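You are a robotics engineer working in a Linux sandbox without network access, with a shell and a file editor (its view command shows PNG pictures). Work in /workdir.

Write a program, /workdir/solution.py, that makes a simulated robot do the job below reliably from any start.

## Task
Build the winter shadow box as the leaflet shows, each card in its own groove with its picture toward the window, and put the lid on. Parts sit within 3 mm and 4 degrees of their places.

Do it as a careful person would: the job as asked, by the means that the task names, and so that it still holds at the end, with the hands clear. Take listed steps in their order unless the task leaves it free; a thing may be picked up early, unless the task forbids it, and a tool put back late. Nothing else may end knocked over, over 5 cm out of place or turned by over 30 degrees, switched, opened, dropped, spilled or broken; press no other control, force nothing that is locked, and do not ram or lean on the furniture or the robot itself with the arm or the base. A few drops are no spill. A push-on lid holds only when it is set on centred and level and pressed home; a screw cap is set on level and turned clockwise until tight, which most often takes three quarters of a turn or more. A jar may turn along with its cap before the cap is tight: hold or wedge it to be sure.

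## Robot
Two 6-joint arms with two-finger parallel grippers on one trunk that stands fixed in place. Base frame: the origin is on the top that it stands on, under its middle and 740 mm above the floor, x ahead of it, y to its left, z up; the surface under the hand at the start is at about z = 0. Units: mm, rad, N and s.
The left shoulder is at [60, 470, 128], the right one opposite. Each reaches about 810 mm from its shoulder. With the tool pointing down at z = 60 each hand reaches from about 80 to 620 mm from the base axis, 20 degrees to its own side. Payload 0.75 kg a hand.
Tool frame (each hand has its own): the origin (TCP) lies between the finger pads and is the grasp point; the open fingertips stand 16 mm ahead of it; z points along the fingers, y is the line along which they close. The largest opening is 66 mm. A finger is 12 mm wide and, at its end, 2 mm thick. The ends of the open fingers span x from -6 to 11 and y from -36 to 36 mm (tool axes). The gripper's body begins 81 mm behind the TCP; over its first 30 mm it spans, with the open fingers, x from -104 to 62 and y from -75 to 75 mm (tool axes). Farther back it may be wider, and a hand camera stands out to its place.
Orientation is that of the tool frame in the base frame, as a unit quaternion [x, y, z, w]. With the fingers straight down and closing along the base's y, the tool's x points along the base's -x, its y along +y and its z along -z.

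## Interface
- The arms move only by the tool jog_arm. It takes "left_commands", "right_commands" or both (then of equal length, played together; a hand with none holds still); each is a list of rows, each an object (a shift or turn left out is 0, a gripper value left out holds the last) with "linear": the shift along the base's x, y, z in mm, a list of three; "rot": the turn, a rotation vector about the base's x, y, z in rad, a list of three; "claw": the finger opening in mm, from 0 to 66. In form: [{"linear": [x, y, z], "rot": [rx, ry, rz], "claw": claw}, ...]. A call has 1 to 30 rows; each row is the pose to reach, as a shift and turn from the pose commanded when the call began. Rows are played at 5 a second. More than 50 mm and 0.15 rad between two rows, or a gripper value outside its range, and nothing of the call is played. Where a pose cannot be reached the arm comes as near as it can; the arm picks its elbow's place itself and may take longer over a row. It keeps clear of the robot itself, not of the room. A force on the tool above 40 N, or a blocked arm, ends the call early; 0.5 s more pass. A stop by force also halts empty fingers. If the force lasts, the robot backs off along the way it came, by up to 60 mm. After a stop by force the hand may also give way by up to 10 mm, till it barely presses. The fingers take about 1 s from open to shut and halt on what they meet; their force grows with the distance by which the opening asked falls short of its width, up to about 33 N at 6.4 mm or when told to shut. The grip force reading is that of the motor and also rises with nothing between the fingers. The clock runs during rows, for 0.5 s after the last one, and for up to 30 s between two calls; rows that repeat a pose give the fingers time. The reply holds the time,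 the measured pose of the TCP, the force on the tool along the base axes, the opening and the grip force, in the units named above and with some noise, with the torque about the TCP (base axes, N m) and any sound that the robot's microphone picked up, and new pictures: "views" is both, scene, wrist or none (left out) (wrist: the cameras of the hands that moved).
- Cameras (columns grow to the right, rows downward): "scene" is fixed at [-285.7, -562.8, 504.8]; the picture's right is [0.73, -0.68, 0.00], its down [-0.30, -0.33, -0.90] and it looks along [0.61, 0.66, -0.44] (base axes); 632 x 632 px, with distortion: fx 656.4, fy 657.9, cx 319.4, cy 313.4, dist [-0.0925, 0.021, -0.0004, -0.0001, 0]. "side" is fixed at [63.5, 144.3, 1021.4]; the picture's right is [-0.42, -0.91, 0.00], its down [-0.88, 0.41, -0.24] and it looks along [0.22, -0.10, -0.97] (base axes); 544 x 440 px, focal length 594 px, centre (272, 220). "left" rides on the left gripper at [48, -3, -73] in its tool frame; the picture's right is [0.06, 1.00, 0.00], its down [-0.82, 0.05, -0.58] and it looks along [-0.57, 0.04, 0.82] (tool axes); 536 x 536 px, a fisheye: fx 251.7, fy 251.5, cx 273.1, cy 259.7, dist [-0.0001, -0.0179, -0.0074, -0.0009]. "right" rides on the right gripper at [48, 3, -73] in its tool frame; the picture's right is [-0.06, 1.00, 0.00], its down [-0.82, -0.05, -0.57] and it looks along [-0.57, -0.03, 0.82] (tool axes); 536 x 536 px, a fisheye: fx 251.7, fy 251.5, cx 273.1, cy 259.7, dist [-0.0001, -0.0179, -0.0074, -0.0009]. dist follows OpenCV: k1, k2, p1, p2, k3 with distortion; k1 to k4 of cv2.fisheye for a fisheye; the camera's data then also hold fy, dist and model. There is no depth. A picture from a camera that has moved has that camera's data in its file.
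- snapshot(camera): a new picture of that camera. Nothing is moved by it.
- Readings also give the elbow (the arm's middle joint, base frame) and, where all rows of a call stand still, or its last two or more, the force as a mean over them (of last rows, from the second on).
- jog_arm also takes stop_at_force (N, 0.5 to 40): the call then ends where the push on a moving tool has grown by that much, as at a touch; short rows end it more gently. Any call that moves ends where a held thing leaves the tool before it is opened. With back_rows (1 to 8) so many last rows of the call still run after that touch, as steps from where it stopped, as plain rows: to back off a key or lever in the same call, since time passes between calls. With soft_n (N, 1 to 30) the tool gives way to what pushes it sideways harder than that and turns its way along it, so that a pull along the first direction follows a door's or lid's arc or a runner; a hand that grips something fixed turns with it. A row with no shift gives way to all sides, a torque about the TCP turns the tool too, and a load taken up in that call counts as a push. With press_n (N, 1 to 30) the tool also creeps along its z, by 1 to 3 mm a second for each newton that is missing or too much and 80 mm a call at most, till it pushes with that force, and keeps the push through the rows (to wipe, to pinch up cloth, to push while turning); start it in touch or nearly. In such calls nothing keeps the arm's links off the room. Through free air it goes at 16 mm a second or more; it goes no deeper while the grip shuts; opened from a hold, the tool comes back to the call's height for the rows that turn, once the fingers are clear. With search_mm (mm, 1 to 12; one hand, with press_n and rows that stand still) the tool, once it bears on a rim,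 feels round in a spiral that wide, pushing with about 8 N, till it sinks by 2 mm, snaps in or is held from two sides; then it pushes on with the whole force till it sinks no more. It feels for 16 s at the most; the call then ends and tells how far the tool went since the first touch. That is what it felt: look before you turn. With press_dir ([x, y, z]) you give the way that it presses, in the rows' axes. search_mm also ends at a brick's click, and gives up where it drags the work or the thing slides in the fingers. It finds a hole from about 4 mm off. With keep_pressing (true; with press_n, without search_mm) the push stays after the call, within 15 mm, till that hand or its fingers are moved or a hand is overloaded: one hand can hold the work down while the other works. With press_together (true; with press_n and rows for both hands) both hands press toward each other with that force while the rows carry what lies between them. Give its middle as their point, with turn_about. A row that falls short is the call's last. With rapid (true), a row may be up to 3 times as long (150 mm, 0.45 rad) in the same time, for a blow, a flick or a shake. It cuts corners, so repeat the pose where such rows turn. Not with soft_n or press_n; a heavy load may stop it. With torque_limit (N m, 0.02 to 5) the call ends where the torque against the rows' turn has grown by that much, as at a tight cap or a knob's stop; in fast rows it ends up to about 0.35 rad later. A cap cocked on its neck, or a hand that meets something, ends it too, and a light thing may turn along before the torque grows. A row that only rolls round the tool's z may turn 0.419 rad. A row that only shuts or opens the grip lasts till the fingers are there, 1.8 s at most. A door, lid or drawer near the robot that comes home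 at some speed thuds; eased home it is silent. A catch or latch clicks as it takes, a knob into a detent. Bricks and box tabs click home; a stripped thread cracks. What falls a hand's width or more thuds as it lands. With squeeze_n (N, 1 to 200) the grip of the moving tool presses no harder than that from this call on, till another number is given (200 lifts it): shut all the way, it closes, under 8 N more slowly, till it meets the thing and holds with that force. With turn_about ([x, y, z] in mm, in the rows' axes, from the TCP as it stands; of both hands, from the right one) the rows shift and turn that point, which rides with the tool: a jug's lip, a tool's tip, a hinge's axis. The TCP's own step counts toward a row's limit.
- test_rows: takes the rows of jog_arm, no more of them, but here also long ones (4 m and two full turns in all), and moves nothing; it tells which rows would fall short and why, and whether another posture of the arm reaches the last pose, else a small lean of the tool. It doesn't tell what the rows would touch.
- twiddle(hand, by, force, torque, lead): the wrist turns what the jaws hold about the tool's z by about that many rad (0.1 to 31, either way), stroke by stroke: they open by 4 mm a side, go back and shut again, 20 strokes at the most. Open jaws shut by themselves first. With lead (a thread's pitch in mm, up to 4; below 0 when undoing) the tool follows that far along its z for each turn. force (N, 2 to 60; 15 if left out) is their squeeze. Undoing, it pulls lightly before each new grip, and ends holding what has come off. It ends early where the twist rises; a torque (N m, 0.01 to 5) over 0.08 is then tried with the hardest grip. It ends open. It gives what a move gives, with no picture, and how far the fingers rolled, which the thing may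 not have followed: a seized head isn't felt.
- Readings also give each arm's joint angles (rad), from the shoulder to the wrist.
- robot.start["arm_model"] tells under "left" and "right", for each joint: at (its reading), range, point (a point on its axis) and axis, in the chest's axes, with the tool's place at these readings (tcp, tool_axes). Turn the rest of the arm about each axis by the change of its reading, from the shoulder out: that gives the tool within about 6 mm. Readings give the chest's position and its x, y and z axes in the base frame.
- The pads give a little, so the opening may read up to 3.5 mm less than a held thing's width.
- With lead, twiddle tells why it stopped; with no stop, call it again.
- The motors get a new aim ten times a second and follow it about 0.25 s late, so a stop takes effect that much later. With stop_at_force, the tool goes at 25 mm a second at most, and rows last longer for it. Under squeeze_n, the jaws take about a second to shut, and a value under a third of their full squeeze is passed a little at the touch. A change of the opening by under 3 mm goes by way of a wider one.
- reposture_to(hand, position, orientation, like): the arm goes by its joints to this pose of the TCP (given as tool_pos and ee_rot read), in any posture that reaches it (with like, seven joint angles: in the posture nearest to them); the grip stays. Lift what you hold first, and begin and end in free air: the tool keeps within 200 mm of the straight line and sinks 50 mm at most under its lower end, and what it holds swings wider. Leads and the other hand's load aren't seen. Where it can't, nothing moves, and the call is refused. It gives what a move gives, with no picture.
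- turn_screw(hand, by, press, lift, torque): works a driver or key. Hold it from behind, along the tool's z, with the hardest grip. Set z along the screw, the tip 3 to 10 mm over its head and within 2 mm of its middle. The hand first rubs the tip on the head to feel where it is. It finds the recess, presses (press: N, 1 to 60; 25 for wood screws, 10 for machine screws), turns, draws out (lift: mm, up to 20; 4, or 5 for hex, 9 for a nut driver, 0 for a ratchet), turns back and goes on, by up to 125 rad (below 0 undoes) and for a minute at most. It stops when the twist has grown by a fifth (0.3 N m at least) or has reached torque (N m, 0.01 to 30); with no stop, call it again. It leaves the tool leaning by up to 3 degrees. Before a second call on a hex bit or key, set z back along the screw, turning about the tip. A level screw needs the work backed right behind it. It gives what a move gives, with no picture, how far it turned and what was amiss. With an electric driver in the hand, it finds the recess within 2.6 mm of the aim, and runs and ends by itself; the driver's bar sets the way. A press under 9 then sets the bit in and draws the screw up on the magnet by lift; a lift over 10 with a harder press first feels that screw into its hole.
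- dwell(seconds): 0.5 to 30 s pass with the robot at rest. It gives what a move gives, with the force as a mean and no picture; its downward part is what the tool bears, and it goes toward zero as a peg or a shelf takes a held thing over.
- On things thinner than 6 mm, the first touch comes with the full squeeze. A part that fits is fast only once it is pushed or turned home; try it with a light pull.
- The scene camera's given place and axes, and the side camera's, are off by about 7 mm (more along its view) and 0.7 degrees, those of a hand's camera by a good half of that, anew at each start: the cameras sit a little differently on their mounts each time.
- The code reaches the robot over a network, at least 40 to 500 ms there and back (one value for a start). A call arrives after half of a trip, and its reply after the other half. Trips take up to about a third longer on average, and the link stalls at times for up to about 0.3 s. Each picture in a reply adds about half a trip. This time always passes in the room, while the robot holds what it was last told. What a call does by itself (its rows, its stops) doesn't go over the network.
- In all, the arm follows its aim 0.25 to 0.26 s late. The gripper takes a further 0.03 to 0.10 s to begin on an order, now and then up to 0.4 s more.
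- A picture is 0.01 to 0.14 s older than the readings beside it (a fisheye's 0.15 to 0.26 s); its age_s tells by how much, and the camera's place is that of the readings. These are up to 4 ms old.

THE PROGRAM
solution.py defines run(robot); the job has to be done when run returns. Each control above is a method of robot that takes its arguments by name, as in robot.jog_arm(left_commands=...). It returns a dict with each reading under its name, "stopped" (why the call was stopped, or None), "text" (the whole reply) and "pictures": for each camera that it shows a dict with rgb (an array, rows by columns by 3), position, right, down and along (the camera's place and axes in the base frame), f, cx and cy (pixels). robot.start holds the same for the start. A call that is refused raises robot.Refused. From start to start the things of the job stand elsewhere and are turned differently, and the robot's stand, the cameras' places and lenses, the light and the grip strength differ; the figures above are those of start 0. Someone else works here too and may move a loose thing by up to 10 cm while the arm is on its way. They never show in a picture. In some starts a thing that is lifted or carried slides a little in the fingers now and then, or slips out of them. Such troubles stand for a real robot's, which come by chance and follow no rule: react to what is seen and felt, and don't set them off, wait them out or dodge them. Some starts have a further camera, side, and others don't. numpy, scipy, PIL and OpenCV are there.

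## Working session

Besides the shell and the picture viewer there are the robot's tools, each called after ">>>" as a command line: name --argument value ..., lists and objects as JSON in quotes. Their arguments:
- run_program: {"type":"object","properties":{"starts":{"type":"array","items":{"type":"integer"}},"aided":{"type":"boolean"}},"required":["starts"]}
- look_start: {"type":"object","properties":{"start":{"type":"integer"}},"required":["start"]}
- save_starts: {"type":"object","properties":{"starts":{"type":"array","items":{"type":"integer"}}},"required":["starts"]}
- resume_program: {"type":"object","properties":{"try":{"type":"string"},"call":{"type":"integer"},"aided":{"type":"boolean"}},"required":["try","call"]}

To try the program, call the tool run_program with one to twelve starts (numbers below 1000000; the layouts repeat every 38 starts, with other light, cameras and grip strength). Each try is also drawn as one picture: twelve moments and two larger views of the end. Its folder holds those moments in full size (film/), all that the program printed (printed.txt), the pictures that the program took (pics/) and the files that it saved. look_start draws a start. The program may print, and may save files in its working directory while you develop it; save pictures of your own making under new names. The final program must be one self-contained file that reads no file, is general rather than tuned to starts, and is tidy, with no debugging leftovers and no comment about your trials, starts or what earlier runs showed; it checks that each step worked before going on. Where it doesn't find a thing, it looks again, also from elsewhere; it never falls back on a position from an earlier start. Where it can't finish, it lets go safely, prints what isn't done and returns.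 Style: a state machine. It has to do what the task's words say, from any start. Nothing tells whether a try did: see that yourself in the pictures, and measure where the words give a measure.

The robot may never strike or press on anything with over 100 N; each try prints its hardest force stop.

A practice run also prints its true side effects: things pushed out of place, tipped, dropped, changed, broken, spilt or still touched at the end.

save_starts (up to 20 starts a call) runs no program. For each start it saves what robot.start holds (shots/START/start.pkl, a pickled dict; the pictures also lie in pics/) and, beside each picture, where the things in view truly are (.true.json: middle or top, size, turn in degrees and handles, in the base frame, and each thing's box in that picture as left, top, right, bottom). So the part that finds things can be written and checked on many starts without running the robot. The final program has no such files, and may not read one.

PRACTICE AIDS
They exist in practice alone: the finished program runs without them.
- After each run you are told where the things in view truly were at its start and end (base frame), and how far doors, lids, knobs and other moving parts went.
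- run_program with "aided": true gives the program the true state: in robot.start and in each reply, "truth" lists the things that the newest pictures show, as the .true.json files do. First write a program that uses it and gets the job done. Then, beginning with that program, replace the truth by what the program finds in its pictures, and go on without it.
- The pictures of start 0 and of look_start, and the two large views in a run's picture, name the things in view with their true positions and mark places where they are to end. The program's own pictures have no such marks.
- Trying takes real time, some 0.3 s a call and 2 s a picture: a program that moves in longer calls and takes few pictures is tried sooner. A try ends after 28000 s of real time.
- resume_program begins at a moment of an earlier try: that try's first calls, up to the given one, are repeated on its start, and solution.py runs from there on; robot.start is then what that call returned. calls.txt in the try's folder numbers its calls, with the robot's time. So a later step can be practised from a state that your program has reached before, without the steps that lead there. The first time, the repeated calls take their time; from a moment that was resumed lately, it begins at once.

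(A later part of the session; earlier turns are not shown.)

```bash
cd /workdir && cat src/g_room.py
```

```text
# ------------------------------------------------------------------ finding things and keeping clear of them

FINGER_BALLS = np.array([(3, s * y, z, r) for s in (-1, 1) for y, z, r in ((1, 10, 7), (6, -15, 15))]
                        + [(x, s * 14, -50, 19) for s in (-1, 1) for x in (-16, 11)], float)
BODY_BALLS = np.array([(x, y, -98, 24) for x in (-20, 8) for y in (-56, -20, 20, 56)]
                      + [(53, 0, -86, 18), (-60, 0, -115, 30), (-92, 0, -118, 34)]
                      + [(0, 0, -150, 48), (0, 0, -200, 45)], float)
POST = [(pose(), ((-45, -45, 0), (45, 45, 100))), (pose(100 * Z) @ turn(-18 * DEG * Y), ((-25, -25, 0), (25, 25, 600)))]
GOOD_FIT, FAIR_FIT, POOR_FIT, WEAK_FIT = 0.64, 0.5, 0.45, 0.3


def hand_axes(heading, tilt=0.0, lean=0.0):
    """Fingers down and tilted toward heading, the camera on the side away from it; lean is across that."""
    return turn(heading * Z) @ turn(-tilt * Y) @ turn(lean * X) @ turn(np.pi * Y)


def arm_balls(arm, q, width, load=None):
    """Middles and radii of balls that cover the fingers (tips first), the hand, its load and the forearm."""
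    balls = np.vstack([FINGER_BALLS + np.outer(np.sign(FINGER_BALLS[:, 1]), (0, width / 2, 0, 0)), BODY_BALLS])
    if load is not None:
        balls = np.vstack([balls, np.c_[apply(load.pose, load.outline), np.ones(len(load.outline))]])
    T = arm.tool(q)
    elbow = apply(arm.chain.links(q)[3], arm.chain.points[2])
    forearm = np.linspace(apply(T, (0, 0, -WRIST)), elbow, 5)[1:]
    return np.c_[np.vstack([apply(T, balls[:, :3]), forearm]), np.r_[balls[:, 3], [40] * 4]]


def distance_apart(balls, others):
    return (np.linalg.norm(balls[:, None, :3] - others[:, :3], axis=2) - balls[:, None, 3] - others[:, 3]).min()


def distance_to_boxes(balls, boxes):
    distances = []
    for frame, (low, high) in boxes:
        local = apply(inv(frame), balls[:, :3])
        outside = np.maximum(np.subtract(low, local), np.subtract(local, high))
        distances.append(np.linalg.norm(np.maximum(outside, 0), axis=1) + np.minimum(outside.max(1), 0) - balls[:, 3])
    return np.min(distances)


class Room:
    """The two arms, and the things as far as they have been found."""

    def __init__(self, robot):
        self.belief = Belief()
        self.arms = {side: Arm(robot, side, self.belief) for side in ("left", "right")}
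        self.case = Thing("case", case_shape(), (74, 53, RIM), ["rim"])
        self.racks = [Thing("rack", rack_shape([True] * 4), (*RACK[:2], 114), ["top", "block"]) for _ in range(2)]
        self.lid = Thing("lid", lid_shape(), (*LID[:2], KNOB[1]), ["plate"])
        self.things = [self.case, *self.racks, self.lid]

    def other(self, arm):
        return self.arms["right" if arm.side == "left" else "left"]

    # ---- clearance

    def obstacles(self):
        """Boxes round the post, the table, the things, and the leaflet that leans back behind them."""
        found = [t for t in self.things if t.pose is not None]
        boxes = [*POST, (pose(), ((-2000, -2000, -500), (2000, 2000, 0 if len(found) == len(self.things) else 150)))]
        boxes += [(t.pose, ((-t.size[0], -t.size[1], 0), t.size)) for t in found]
        corners = [apply(t.pose, grid((-1, 1), (-1, 1), [0]) * t.size) for t in found if t is not self.lid]
        corners = np.vstack([[400, 0, 0], *corners])
        foot = pose((corners[:, 0].max() + 12, corners[:, 1].min() - 20, 0))
        return boxes + [(foot @ turn(31 * DEG * Y), ((0, 0, 0), (2000, 2000, 335)))]

    def clearance(self, arm, q, obstacles=None):
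        balls = arm_balls(arm, q, arm.width, arm.load)
        other = self.other(arm)
        return min(distance_apart(balls, arm_balls(other, other.q, other.width, other.load)) - 10,
                   distance_to_boxes(balls, obstacles or self.obstacles()))

    def route(self, arm, start, goal, depth=3):
        """Joint readings from start to goal, lifted over whatever is in the way; None if that does not do."""
        obstacles = self.obstacles()
        count = int(np.abs((goal - start) * [16, 16, 14, 9, 9, 8]).max()) + 1
        path = np.linspace(start, goal, count + 1)
        clear = np.array([self.clearance(arm, q, obstacles) for q in path])
        wanted = np.minimum(np.interp(np.arange(count + 1), [0, 2, max(count - 2, 2.1), max(count, 2.2)],
                                      [clear[0] - 3, 18, 18, clear[-1] - 3]), 18)
        worst = (clear - wanted).argmin()
        if clear[worst] >= wanted[worst] or worst in (0, count):
            return list(path[1:])
        if depth == 0:
            return list(path[1:]) if clear[worst] >= min(4, clear[0] - 3, clear[-1] - 3) else None
        nudges = [(0, -a, b, 0, -c, 0) for a in (0.06, 0.15, 0.3) for b in (-0.1, 0, 0.1, 0.25) for c in (0, 0.2)]
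        choices = [path[worst] + nudge for nudge in np.array(nudges) if arm.chain.room(path[worst] + nudge) > 0.03]
        via = max(choices or [path[worst]],
                  key=lambda q: min(self.clearance(arm, q, obstacles), 35) - 20 * np.linalg.norm(q - path[worst]))
        return self.route_via(arm, start, via, goal, depth - 1) if self.clearance(arm, via, obstacles) > 4 else None

    def route_via(self, arm, start, via, goal, depth):
        there = self.route(arm, start, via, depth)
        onward = there and self.route(arm, via, goal, depth)
        return onward and there + onward

    def detour(self, arm, start, goal):
        """A route by way of a roomy place some way from its start or its goal, or None."""
        steps = grid((-1, 0, 1), (-1, 0, 1), (0, 1)) * np.array([120, 240])[:, None, None]
        vias = (arm.solve(pose(step) @ arm.tool(q), q) for q in (start, goal) for step in steps.reshape(-1, 3))
        vias = [q for q in vias if q is not None and arm.chain.room(q) > 0.03 and self.clearance(arm, q) > 25]
        vias.sort(key=lambda q: np.linalg.norm(q - start) + np.linalg.norm(q - goal))
        return next(filter(None, (self.route_via(arm, start, via, goal, 2) for via in vias)), None)

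    def travel(self, arm, goal, claw=None):
        q = arm.solve(goal)
        if q is None or arm.chain.room(q) < 0:
            raise Trouble(f"the {arm.side} arm cannot reach")
        path = self.route(arm, arm.q, q) or self.detour(arm, arm.q, q)
        if path is None:
            raise Trouble(f"the {arm.side} arm has no free way")
        arm.follow(path, claw)

    def park(self, arm):
        out = 1 if arm.side == "left" else -1
        goal = pose((250, 500 * out, 330)) @ hand_axes(0, 10 * DEG)
        if np.linalg.norm(gap(arm.tool(), goal)[:3]) > 60:
            self.travel(arm, goal)

    def rise(self, arm):
        """Lifts the hand and its load straight up till they are over all things, or as far as the arm reaches."""
        balls = arm_balls(arm, arm.q, arm.width, arm.load)[:-4]
        for height in np.arange(150 - (balls[:, 2] - balls[:, 3]).min(), 3, -10):
            if arm.room(raised(arm.tool(), height)) > 0.02:
                return arm.go(raised(arm.tool(), height), pace=8, learn=False)

    def is_free(self, arm, goal):
        q = arm.solve(goal)
        return q is not None and arm.chain.room(q) > 0.1 and self.clearance(arm, q) > 25

    def vantage(self, arm, point, distance, headings, tilts=(0, 12, 25, 40)):
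        """A free pose from which the arm's camera has point in the middle of its open view."""
        for tilt in tilts:
            for heading in headings:
                away = unit((point - arm.chain.shoulder) * [1, 1, 0])
                axes = turn(np.cross(away, Z) * tilt * DEG) @ hand_axes(heading)
                goal = pose(point - apply(axes, arm.mount[:3, 3] + [-0.08 * distance, 0, distance])) @ axes
                if self.is_free(arm, goal):
                    return goal
        return None

    def face_views(self, arm, card):
        """Free poses, each unlike the others, from which the arm's camera sees a card's front or back."""
        middle, goals = apply(card, CARD_HEIGHT / 2 * Z), []
        for skew, distance, tilt, way, side in grid((20, 35, 45, 55, 62), (190, 250), (60, 48, 36), (1, -1), (1, -1)):
            axes = hand_axes(yaw_of(card) + (90 * side + way * skew) * DEG, tilt * DEG)
            goal = pose(middle - apply(axes, arm.mount[:3, 3] + [-0.14 * distance, 0, distance])) @ axes
            if all(np.linalg.norm(gap(goal, other)[3:]) > 0.35 for other in goals) and self.is_free(arm, goal):
                goals.append(goal)
        return goals

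    # ---- looking

    def calibrate_hand(self, arm):
        """Finds where the camera sits on the hand, from the fingers in its picture."""
        pic, shape, fits = arm.snapshot(), finger_shape(arm.width), []
        information = spread(3, 0.3, about=arm.mount[:3, 3])
        for step in sorted(grid((-7, 0, 7), (-7, 0, 7), (-18, -9, 0, 9, 18)), key=lambda s: s ** 2 @ (2, 2, 0.6)):
            fits.append(best_fit(pic, shape, inv(arm.mount @ pose(step)), np.zeros(0), information))
            if fits[-1].score > 0.8:
                break
        fit = max(fits, key=lambda fit: fit.score)
        print('  fingers', round(fit.score, 2), to_six(inv(arm.mount) @ inv(fit.pose))[:3], len(fits)) #D
        if fit.score > GOOD_FIT:
            arm.mount = inv(fit.pose)

    def blockers(self, arm, thing):
        """Boxes that may hide the thing from the arm's camera."""
        to_camera = inv(arm.camera())
        boxes = [(to_camera @ t.pose, t.shape.boxes) for t in self.things if t.pose is not None and t is not thing]
        return boxes + [(to_camera @ a.tool() @ a.load.pose, a.load.boxes) for a in self.arms.values()
                        if a.load is not None and a.load is not thing]

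    def match(self, arm, thing, pic, slid):
        """The fit of a thing within slid mm of its last place, unless one farther off is clearly better."""
        def worth(fit):
            return fit.score - min(0.005 * self.belief.surprise(arm, thing, fit, slid=80), 0.2)

        expected, _, covariance = self.belief.expect(arm, thing)
        best = None
        for mm in (slid, 6.0, None):
            if mm is None:
                fit = self.search(arm, pic, thing, thing.pose[:2, 3], 130) or best
            else:
                information = np.linalg.inv(2 * covariance + variances((mm, mm, 0.3), (0.1, 0.1, 0.4 * mm)))
                fits = nearby_fits(pic, thing.shape, expected, thing.modes, information, self.blockers(arm, thing))
                fit = max(fits, key=worth)
            if best is None or worth(fit) > worth(best) + 0.05 and evidence(fit.support) > evidence(best.support):
                best = fit
            if worth(best) > GOOD_FIT:
                break
        return best

    def track(self, arm, thing, pic, slid=1.0):
        """Measures a thing at its last place; None if it does not show there."""
        fit = self.match(arm, thing, pic, slid)
        self.belief.loosen(thing, 0.1, 0.03)
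        moved = np.linalg.norm(gap(thing.pose, arm.camera() @ fit.pose)[:2])
        sudden = self.belief.surprise(arm, thing, fit) > 25
        if fit.score < (FAIR_FIT if sudden else 0.4) or sudden and moved > 15:
            print(f'  no {thing.name}: {fit.score:.2f} moved {moved:.0f}'); dev_fit(thing.name, fit, thing.shape) #D
            return None
        if sudden:
            self.belief.loosen(thing, 3 + moved, 1 + 0.5 * moved)
        self.belief.learn(arm, thing, fit)
        return fit

    def measure(self, arm, thing, pic):
        """Tracks a thing; one that is not there counts as lost."""
        fit = self.track(arm, thing, pic)
        if fit is None:
            raise thing.lost()
        return fit

    def put(self, thing, T):
        """Takes in a thing at the pose at which a hand has it."""
        thing.pose = T
        self.belief.enter(thing, variances(3, 1.5))

    def search(self, arm, pic, thing, centre, radius):
        """The best fit of a thing anywhere within radius of centre, or None."""
        camera, fits = arm.camera(), []
        before = thing.last if thing.pose is None else thing.pose
        for level, floor in product(thing.levels(), thing.floors):
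            pivot = pose((0, 0, level[0].a[2]))
            for _, place in sweep(pic, raised(camera, -floor), level, centre, radius, np.arange(0, 180, 4) * DEG):
                place = raised(place, floor)
                beneath = [t.size[2] for t in self.things
                           if t is not thing and t.pose is not None and np.linalg.norm(gap(t.pose, place)[:2]) < 90]
                if abs(max(beneath, default=0) - floor) > 10:
                    continue
                H = adjoint(inv(pivot)) @ self.belief.sensitivity(arm, place)
                unsure = np.sqrt(np.diag(H @ self.belief.covariance @ H.T))
                tilt = np.hypot(unsure[3:5] / DEG, 0.8)
                information = spread((3, 3, np.hypot(unsure[2], 2)), (*tilt, 2), about=pivot[:3, 3])
                for T in (place, place @ turn(np.pi * Z)):
                    if before is None or T[:3, 0] @ before[:3, 0] > 0:
                        fits.append(best_fit(pic, thing.shape, inv(camera) @ T, 0 * thing.modes, information,
                                             self.blockers(arm, thing)))
        return max(fits, key=lambda fit: fit.score, default=None)

    def view_pose(self, arm, thing, distance, headings=None, aside=(0, 0)):
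        """A pose from which the arm's camera sees the thing, or None."""
        point = apply(thing.pose, (*aside, 0.7 * thing.size[2]))
        now = yaw_of(arm.tool()) + np.pi
        if headings is None:
            headings = sorted(yaw_of(thing.pose) + np.pi / 2 * np.arange(4), key=lambda h: -np.cos(h - now))
        goals = (self.vantage(arm, point, scale * distance, headings) for scale in (1, 1.25, 1.6))
        return next((goal for goal in goals if goal is not None), None)

    def viewer(self, thing, distance, first):
        """The arm that can look at the thing, first if that can; the other is parked."""
        arm = first if self.view_pose(first, thing, distance) is not None else self.other(first)
        self.park(self.other(arm))
        return arm

    def view(self, arm, thing, distance, headings=None, aside=(0, 0)):
        """Takes the arm's camera to where it sees the thing, and a picture from there."""
        goal = self.view_pose(arm, thing, distance, headings, aside)
        if goal is None:
            raise Trouble(f"the {arm.side} arm cannot get a view of the {thing.name}")
        self.travel(arm, goal)
        return arm.picture()

    def load_seen(self, arm, pic, holder):
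        """The fit, in the base frame, of what a hand holds; it may have swivelled between the pads."""
        load, hand = holder.load, inv(arm.camera()) @ holder.tool()
        lever, blockers = adjoint(load.pose), self.blockers(arm, load)
        information = lever.T @ spread(*load.play, about=PAD) @ lever
        starts = {angle: hand @ about(PAD, angle * DEG * Y) @ load.pose for angle in (0, 7, -7, 14, -14, 21, -21, 28)}
        fits = {angle: best_fit(pic, load.shape, T, np.zeros(0), information, blockers) for angle, T in starts.items()}
        fit = fits[max(fits, key=lambda angle: fits[angle].score - 0.002 * abs(angle))]
        print('  load fit', round(fit.score, 2)); dev_fit('load', fit, load.shape) #D
        return fit._replace(pose=arm.camera() @ fit.pose)

    def discover(self, arm, pic, thing, centre, radius):
        """Looks for a thing in the picture, and keeps the find only if a closer look bears it out."""
        fit = self.search(arm, pic, thing, centre, radius)
        if fit is None or not convincing(thing, fit):
            return False
        memory = self.belief.remember()
        self.belief.place(arm, thing, fit)
        try:
            if self.track(arm, thing, self.view(arm, thing, 230), 3.0):
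                return True
        except Stopped:
            raise
        except Trouble:
            pass
        self.belief.recall(memory, thing)
        return False

    def scan(self, arm, spots, wanted):
        """Looks down at one spot after another until the wanted things are found."""
        for spot in spots:
            again = True
            while again and any(t.pose is None for t in wanted):
                out = -np.pi / 2 if arm.side == "left" else np.pi / 2
                goal = self.vantage(arm, np.array([*spot, 60.0]), 340, (out, 0.6 * out, 0))
                if goal is None:
                    break
                self.travel(arm, goal)
                pic, q, again = arm.picture(), arm.q.copy(), False
                for thing in wanted:
                    if thing.pose is None and not again:
                        again = self.discover(arm, pic, thing, spot, 220)
                        if (arm.q != q).any():
                            break


def convincing(thing, fit):
    matched, shown = fit.support.get("knob", (0, 0))
    return fit.score > 0.56 and (thing.name != "lid" or matched > 0.5 * shown > 0)
```

```bash
cd /workdir && cat src/h_cards.py src/i_plan.py src/z_dev.py
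```

```text
# ------------------------------------------------------------------ the cards

# The leaflet's cards from the back wall to the window, each with the tone of its frame against
# the rack's wood: log brightness, red over green and blue over green.
CARDS = {"foil": (0.14, 0.0, 0.05), "sky": (-0.56, -0.42, 0.66), "mountain": (-0.1, 0.07, 0.62),
         "forest": (-0.6, -0.6, -0.1), "village": (-0.41, 0.68, 0.14), "snowman": (0.2, -0.13, 0.21),
         "tree": (-0.58, 0.18, -0.07), "arch": (-0.11, 0.07, -0.41)}
PAD = np.array([2.7, 0, 12.0])


def tone_misfits(pic, rack, fit):
    """For each slot of a rack seen from the front, how far its card's tone is from each of the leaflet's cards."""
    eye, run = inv(fit.pose)[:3, 3], np.linspace(-55, 55, 23)

    def tone(points, lean=0.0):
        points = np.array(points, float)
        uv = pic.project(apply(fit.pose, points[~hidden(points, eye, rack.shape.boxes)] + lean * Y))
        uv = uv[pic.inside(pic.free, uv)]
        if len(uv) < 6:
            raise Trouble("the cards do not show well enough")
        red, green, blue = np.median(pic.sample(pic.log, uv[None])[0], 0)
        return np.array([(red + green + blue) / 3, red - green, blue - green])

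    wood = tone([(x, y, RACK[2]) for x in run for y in (-70, -40, 0, 40)])
    tones = [tone([(x, y - 1, SLOT_FLOOR + CARD_HEIGHT - 5) for x in run], 0.95 * lean) - wood
             for y, lean in zip(SLOTS, fit.modes)]
    return np.linalg.norm((np.array(tones)[:, None] - list(CARDS.values())) * [0.3, 1, 1], axis=2)


def far_corner(pic, card, end):
    """Follows a card's top edge, seen edge-on, away from the camera to where it ends.

    card is the expected pose in the camera's frame. Gives the least and the most pixels by which
    the end may lie beyond the expected corner, or None where the edge does not show.
    """
    def size(colour):
        return np.sqrt(0.35 * colour.mean(-1) ** 2 + 3 * colour.var(-1))

    shifts = np.arange(-45, 30)
    near, far = apply(card, [(end * CARD_HALF, 0, CARD_HEIGHT), (-end * CARD_HALF, 0, CARD_HEIGHT)])
    line = np.linspace(near, far + 1.5 * (far - near), 201)
    run = np.r_[0, np.cumsum(np.linalg.norm(np.diff(pic.project(line), axis=0), axis=1))]
    points = np.column_stack([np.interp(run[80] + shifts, run, column) for column in line.T])
    pixel = np.linalg.norm(points, axis=1)[:, None] / pic.focal[0]
    uv = np.array([pic.project(points + side * (1 + 2.2 * pixel) * card[:3, 1]) for side in (0, -1, 1)])
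    middle, left, right = pic.sample(pic.log, uv)
    behind, bleed = (left + right) / 2, 2 * ndtr(-1 / (1.15 * pixel))
    own = (middle - bleed * behind) / (1 - bleed)
    contrast = np.minimum(size(middle - behind), np.maximum(size(middle - left), size(middle - right)))
    colour, totals = np.median(own[:8], 0), [0.0]
    for k in range(len(shifts)):
        vote = np.clip((min(contrast[k], 0.16) - size(own[k] - colour) * (1 - bleed[k, 0])) / 0.05, -1, 1)
        colour += 0.15 * max(vote, 0) * (own[k] - colour)
        totals.append(totals[-1] + vote)
        if max(totals) > 8 and totals[-1] < max(totals) - 3:
            break
    ends = shifts[0] + np.nonzero(np.array(totals) > max(totals) - 1.5)[0]
    return np.array([ends.min(), ends.max()]) if max(totals) > 8 else None


def stands(stocked, k):
    """Poses in a rack's frame in which a card from slot k may stand after a fall: in a slot, or leaning on a card."""
    for j in range(max(k - 1, 0), min(k + 2, len(SLOTS))):
        for shift in range(-48, 49, 16):
            if stocked[j]:
                for away in np.sign(k - j) * np.array([25, 38, 51]):
                    yield pose((shift, SLOTS[j] + away, RACK[2])) @ turn(np.arcsin(away / CARD_HEIGHT) * X)
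            else:
                slope = (RACK[2] - SLOT_FLOOR) / (2 * CARD_HALF - abs(shift))
                yield dipped(pose((shift, SLOTS[j], SLOT_FLOOR)), -np.sign(shift), slope / DEG)


def fallen_card(sights, stocked, k):
    """The score and the pose, in its rack's frame, of a card that has fallen back.

    Each sight is a picture, the rack's pose in its camera's frame, and the boxes that may hide the card.
    """
    shape, none, found = card_shape(), np.zeros(0), []
    information = spread((6, 3, 2), (3, 1.5, 1.5))
    for pic, rack, blockers in sights[:2]:
        for T in stands(stocked, k):
            card = inv(rack) @ best_fit(pic, shape, rack @ T, none, information, blockers).pose
            fits = [fit_shape(other, shape, seen @ card, none, (seen @ card, spread(1, 0.5)), blockers=boxes)
                    for other, seen, boxes in sights]
            met, shown = sum((part for fit in fits for part in fit.support.values()), np.zeros(2))
            found.append((met / (shown + 30), card))
    return max(found, key=lambda item: item[0], default=(0, np.eye(4)))


def in_grip(T, ideal):
    """A card's pose in the tool frame once the pads have turned and shifted it into their own plane."""
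    return ideal @ from_six(to_six(inv(ideal) @ T) * [1, 0, 1, 0, 1, 0])


class Load:
    """What a hand holds: its pose in the tool frame, its shape, the box round it, and its play (tool axes).

    For a card, corner is where far_corner finds its end as long as it does not slip: None if that does not
    show, and infinite while the card's pose is too unsure to go on with.
    """

    KINDS = {"card": (card_shape(), CARD_BOX, ((4, 1.5, 4), (0.7, 3.5, 0.6))),
             "lid": (lid_shape(), LID_BOX, ((2, 0.5, 2), (1.2, 3, 1.2)))}

    def __init__(self, kind, T):
        self.shape, box, self.play = self.KINDS[kind]
        self.pose, self.boxes = T, np.array([box], float)
        self.outline = grid(*(np.linspace(a, b, int((b - a) / 40) + 2) for a, b in zip(*box)))
        self.corner = 0.0


# ------------------------------------------------------------------ choosing grips

Grip = namedtuple("Grip", "end tilt offset depth")
Hold = namedtuple("Hold", "arm grip")
TOP_GRIPS = [Grip(end, tilt, offset, 14)
             for tilt, offset in ((0, 32), (10, 25), (15, 20), (20, 20), (-10, 50), (20, 45), (30, 45))
             for end in (1, -1)]
SIDE_GRIPS = [Grip(end, tilt, 57, depth) for tilt, depth in ((75, 27), (65, 22), (55, 18)) for end in (1, -1)]
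HOVER = 36
MEETINGS = grid((10, 25, 0), (20, 100, -60, 180), (280, 360, 200, 420), np.arange(0, 360, 20))


def grip_pose(grip):
    """The tool in the card's frame: its camera at one end of the card, its body tilted toward that end."""
    axes = hand_axes(np.pi if grip.end > 0 else 0, grip.tilt * DEG)
    return pose((grip.end * grip.offset, 0, CARD_HEIGHT - grip.depth)) @ axes @ pose((-PAD[0], 0, -16))


def grip_of(held):
    """The grip in which a card lies at a pose in the tool frame."""
    tool = inv(held)
    end, tip = int(np.sign(tool[0, 0])), apply(tool, (PAD[0], 0, 16))
    return Grip(end, np.arctan2(-end * tool[0, 2], -tool[2, 2]) / DEG, end * tip[0], CARD_HEIGHT - tip[2])


def knob_pose(heading, tilt):
    """The tool in the lid's frame."""
    return pose((0, 0, KNOB[1] - 8)) @ hand_axes(heading, tilt * DEG) @ pose((-PAD[0], 0, -8))


def dipped(card, end, degrees):
    """A card's pose, turned in its plane about the lower corner at one end so that the other corner rises."""
    return card @ about((end * CARD_HALF, 0, 0), end * degrees * DEG * Y)


def canted(lid, corner, height, inward, part):
    """A lid's pose, raised, drawn in from a corner of the case, and tilted down toward it by part of a full cant."""
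    tilt = part * DEG * np.array([-4.5 * corner[1], 3 * corner[0], 0])
    return lid @ pose((*(-inward * corner), height)) @ about((*(corner * WALL_IN), PLUG), tilt)


def backed(tool, distance):
    return tool @ pose((0, 0, -distance))


def fingers_clear(tool, boxes):
    """Whether the half open fingertips at this pose keep clear of the boxes."""
    tips = np.vstack([finger_corners(18, side)[1:4] for side in (-1, 1)])
    points = apply(tool, np.linspace(tips, tips * [1, 0, 1], 5).reshape(-1, 3))
    return distance_to_boxes(np.c_[points, np.full(len(points), 3.0)], boxes) > 0


def hands_apart(*holds):
    """The gap between two hands that hold the same card."""
    hand = np.vstack([FINGER_BALLS, BODY_BALLS])
    return distance_apart(*(np.c_[apply(grip_pose(hold.grip), hand[:, :3]), hand[:, 3]] for hold in holds))


class Planner:
    """Finds grips with which the arms can do a step, for the things as they stand now."""

    def __init__(self, room):
        self.room, self.obstacles = room, room.obstacles()
        self.reached = {}

    def joints(self, arm, tool):
        key = arm.side, tool.tobytes()
        if key not in self.reached:
            self.reached[key] = arm.solve(tool)
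        return self.reached[key]

    def balls(self, arm, tool):
        return arm_balls(arm, self.joints(arm, tool), 18)

    def forearm(self, arm, tool):
        return self.balls(arm, tool)[-4:]

    def can(self, arm, *tools, margin=0.08, bend=0.0):
        """Whether the arm's joints and its body have room with its hand at each of these poses."""
        for tool in tools:
            q = self.joints(arm, tool)
            if (q is None or arm.chain.room(q) < margin or arm.chain.bend(q) < bend
                    or distance_to_boxes(self.balls(arm, tool)[4:], self.obstacles) < 3):
                return False
        return True

    def aloft(self, hold, card, margin=0.08):
        """The tool's pose for a card held high; the card is dipped as far as the wrist needs."""
        tools = (dipped(card, hold.grip.end, dip) @ grip_pose(hold.grip) for dip in (4, 15, 25))
        return next((tool for tool in tools if self.can(hold.arm, tool, margin=margin)), None)

    def can_pick(self, hold, slot):
        G = grip_pose(hold.grip)
        return (self.can(hold.arm, slot @ G, raised(slot, hold.grip.depth + HOVER) @ G)
                and self.aloft(hold, raised(slot, 140)) is not None)

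    def can_seat(self, hold, seat, margin=0.08, bend=0.0):
        arm, grip = hold
        G = grip_pose(grip)
        low, high = raised(seat, 4), dipped(raised(seat, 120), grip.end, 4)
        return (-16 < grip.tilt < 36 and 4 < grip.depth < 24 and grip.offset < 58
                and self.can(arm, low @ G, high @ G, margin=margin, bend=bend)
                and self.aloft(hold, raised(seat, 130), margin) is not None)

    def meeting(self, giver, taker):
        """A pose in the air at which one hand can take a card from the other, or None."""
        G, H = grip_pose(giver.grip), grip_pose(taker.grip)
        if giver.arm is taker.arm or hands_apart(giver, taker) < 15:
            return None
        for margin in (0.3, 0.15):
            for dip, y, x, yaw in MEETINGS:
                card = dipped(standing(x, y, yaw * DEG, 168), taker.grip.end, dip)
                if (self.can(giver.arm, card @ G, backed(card @ G, 40), margin=margin)
                        and self.can(taker.arm, card @ H, card @ pose(30 * Z) @ H, margin=margin)
                        and self.side_views(taker, card)
                        and distance_apart(self.forearm(giver.arm, card @ G), self.forearm(taker.arm, card @ H)) > 60):
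                    return card
        return None

    def side_views(self, hold, card):
        """Poses near the grip from which the hand sees the face of a card in the air, the easiest first."""
        tools = (card @ pose((0, aside, 45)) @ grip_pose(hold.grip) for aside in (-90, 90))
        return sorted((tool for tool in tools if self.can(hold.arm, tool)), key=hold.arm.room, reverse=True)

    def holds(self, grips):
        return [Hold(arm, grip) for grip in grips for arm in self.room.arms.values()]

    def chains(self, first, last):
        """Series of holds that lead from one of first to one of last, the shortest first."""
        yield from ([hold] for hold in first if hold in last)
        pairs = [[giver, taker] for taker in last for giver in first]
        pairs.sort(key=lambda pair: -min(hands_apart(*pair), 30))
        yield from (pair for pair in pairs if self.meeting(*pair) is not None)
        for taker in last:
            for middle in self.holds(SIDE_GRIPS):
                if self.meeting(middle, taker) is not None:
                    yield from ([giver, middle, taker] for giver in first if self.meeting(giver, middle) is not None)

    def chain(self, first, seat):
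        """Holds by which a card gets to its seat: few of them, the last with a well bent elbow."""
        for bend, most in ((0.85, 1), (0.7, 1), (0.6, 2), (0, 3)):
            last = [hold for hold in self.holds(TOP_GRIPS) + first if self.can_seat(hold, seat, bend=bend)]
            if most > 1 or set(first) & set(last):
                holds = next(self.chains(first, list(dict.fromkeys(last))), None)
                if holds is not None and len(holds) <= most:
                    return holds
        raise Trouble("no grip takes the card to its groove")

    def lid_move(self, start, goals, arms):
        """An arm, a grip and one of the goals such that the lid can go from start to there; or None."""
        for bend, tilt in grid((0.8, 0.55), (0, 15, 30)):
            choices = []
            for arm in arms:
                for G in (knob_pose(heading, tilt) for heading in np.arange(8) * np.pi / 4):
                    if self.can(arm, start @ G, raised(start, 150 - start[2, 3]) @ G, margin=0.15):
                        choices += [(min(arm.room(start @ G), arm.room(goal @ G)), arm, G, goal) for goal in goals
                                    if self.can(arm, raised(goal, 11) @ G, margin=0.15, bend=bend)
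                                    and self.can(arm, goal @ G, raised(goal, 45) @ G, margin=0.15)]
            if choices:
                return max(choices, key=lambda choice: choice[0])[1:]
        return None


# ---- development only
import pickle, time, traceback
np.set_printoptions(suppress=True, precision=2, linewidth=200)
LOG = []
shout = print
TRACE = open('trace.txt', 'w')
def print(*a): shout(*a, file=TRACE, flush=True)
def dev_shape(sh): return dict(points=sh.points, along=sh.along, bright=sh.bright, tags=sh.tags, index=sh.index, modes=sh.modes, boxes=sh.boxes, mode_spread=sh.mode_spread, facing=sh.facing)
ARMS = {}; ROOM = []
_room = Room.__init__
def room_init(self, robot):
    _room(self, robot); ROOM.append(self)
    LOG.append(dict(kind='start', start={k: v for k, v in robot.start.items() if k != 'pictures'}, pictures={s: robot.start['pictures'][s] for s in ('left', 'right')}))
Room.__init__ = room_init
def tagged(f):
    def g(*a): s = f(*a); s.args = a; return s
    return g
case_shape, rack_shape = tagged(case_shape), tagged(rack_shape)
def dev_state():
    r = ROOM[0]; b = r.belief; al = [r.case, *r.racks, r.lid]
    return dict(cov=b.covariance.copy(), errors={k: v.copy() for k, v in b.errors.items()}, slots={(al.index(k) if k in al else k): v for k, v in b.slots.items()},
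                things=[(t.pose, t.last, t.modes, t.size, getattr(t.shape, 'args', None), t in r.things) for t in al],
                arms={s: (a.q.copy(), a.width, a.mount, None if a.load is None else (a.load.pose, 'card' if a.load.boxes[0, 1, 1] < 2 else 'lid', a.load.corner)) for s, a in r.arms.items()})
_init = Arm.__init__
def init(self, robot, side, belief): _init(self, robot, side, belief); ARMS[side] = self
Arm.__init__ = init
_snap = Arm.snapshot
def snap(self):
    reply = self.robot.jog_arm(**{self.side + "_commands": [{"linear": [0, 0, 0]}]}, views="wrist"); self.read(reply)
    d = reply["pictures"][self.side]; pic = Picture(d); pic.n = len([l for l in LOG if l['kind'] == 'pic'])
    LOG.append(dict(kind='pic', n=pic.n, side=self.side, t=reply['t'], q=self.q.copy(), width=self.width, mount=self.mount, tool=self.tool(),
                    data={k: v for k, v in d.items() if k != 'rgb'}, png=cv2.imencode('.png', pic.rgb)[1], truth=reply.get('truth'), state=dev_state(),
                    load=None if self.load is None else self.load.pose, tools={k: (a.tool(), a.width) for k, a in ARMS.items()}))
    return pic
Arm.snapshot = snap
_best = best_fit
def best_fit(pic, shape, start, modes, information, blockers=()):
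    f = _best(pic, shape, start, modes, information, blockers); pic.last = (shape, start, modes, information, blockers); return f
_learn = Belief.learn
def learn(self, arm, thing, fit):
    T = self.expect(arm, thing)[0]; before = thing.pose; sur = self.surprise(arm, thing, fit)
    _learn(self, arm, thing, fit)
    n = len([l for l in LOG if l['kind'] == 'pic']) - 1
    top = pose((0, 0, thing.size[2]))
    print(f'  pic{n} {arm.side[0]} {thing.name} {fit.score:.2f} miss', to_six(inv(T @ top) @ fit.pose @ top) * [1, 1, 1, 57, 57, 57], f'sur {sur:.0f} at', thing.pose[:3, 3].round(1), round(yaw_of(thing.pose) / DEG, 1), fit.modes.round(1) if len(fit.modes) else '')
    LOG.append(dict(kind='fit', n=n, name=thing.name, fit=tuple(fit), expected=T, shape=dev_shape(thing.shape), pose=thing.pose))
Belief.learn = learn
def dev_fit(name, fit, shape):
    LOG.append(dict(kind='fit', n=len([l for l in LOG if l['kind'] == 'pic']) - 1, name=name, fit=tuple(fit), expected=None, shape=dev_shape(shape), pose=None))
_play = Arm.play
def play(self, aims, claw=None, **o):
    q0 = self.q.copy()
    try: _play(self, aims, claw, **o)
    finally: LOG.append(dict(kind='move', side=self.side, q0=q0, q=self.q.copy(), aim=np.array(aims[-1]), rows=len(aims), width=self.width, tool=self.tool(), command=self.command, read=self.read_pose))
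Arm.play = play
def run(robot):
    t0 = time.process_time()
    try: (experiment if 'experiment' in globals() else job_run)(robot)
    except Exception: print(traceback.format_exc()); shout(traceback.format_exc()[-160:])
    pickle.dump(LOG, open('log.pkl', 'wb'))
    T = open('trace.txt').read()
    shout(T.splitlines()[-1][:60], '| push', T.count('== push_card'), 'insp', T.count('== inspect_card'), 'back', T.count('== back_out'), 'HO', T.count('== hand_over'), 'setbacks', [l[9:70] for l in T.splitlines() if l.startswith('setback')])
def dev_drop(job, arm, card): pass
```

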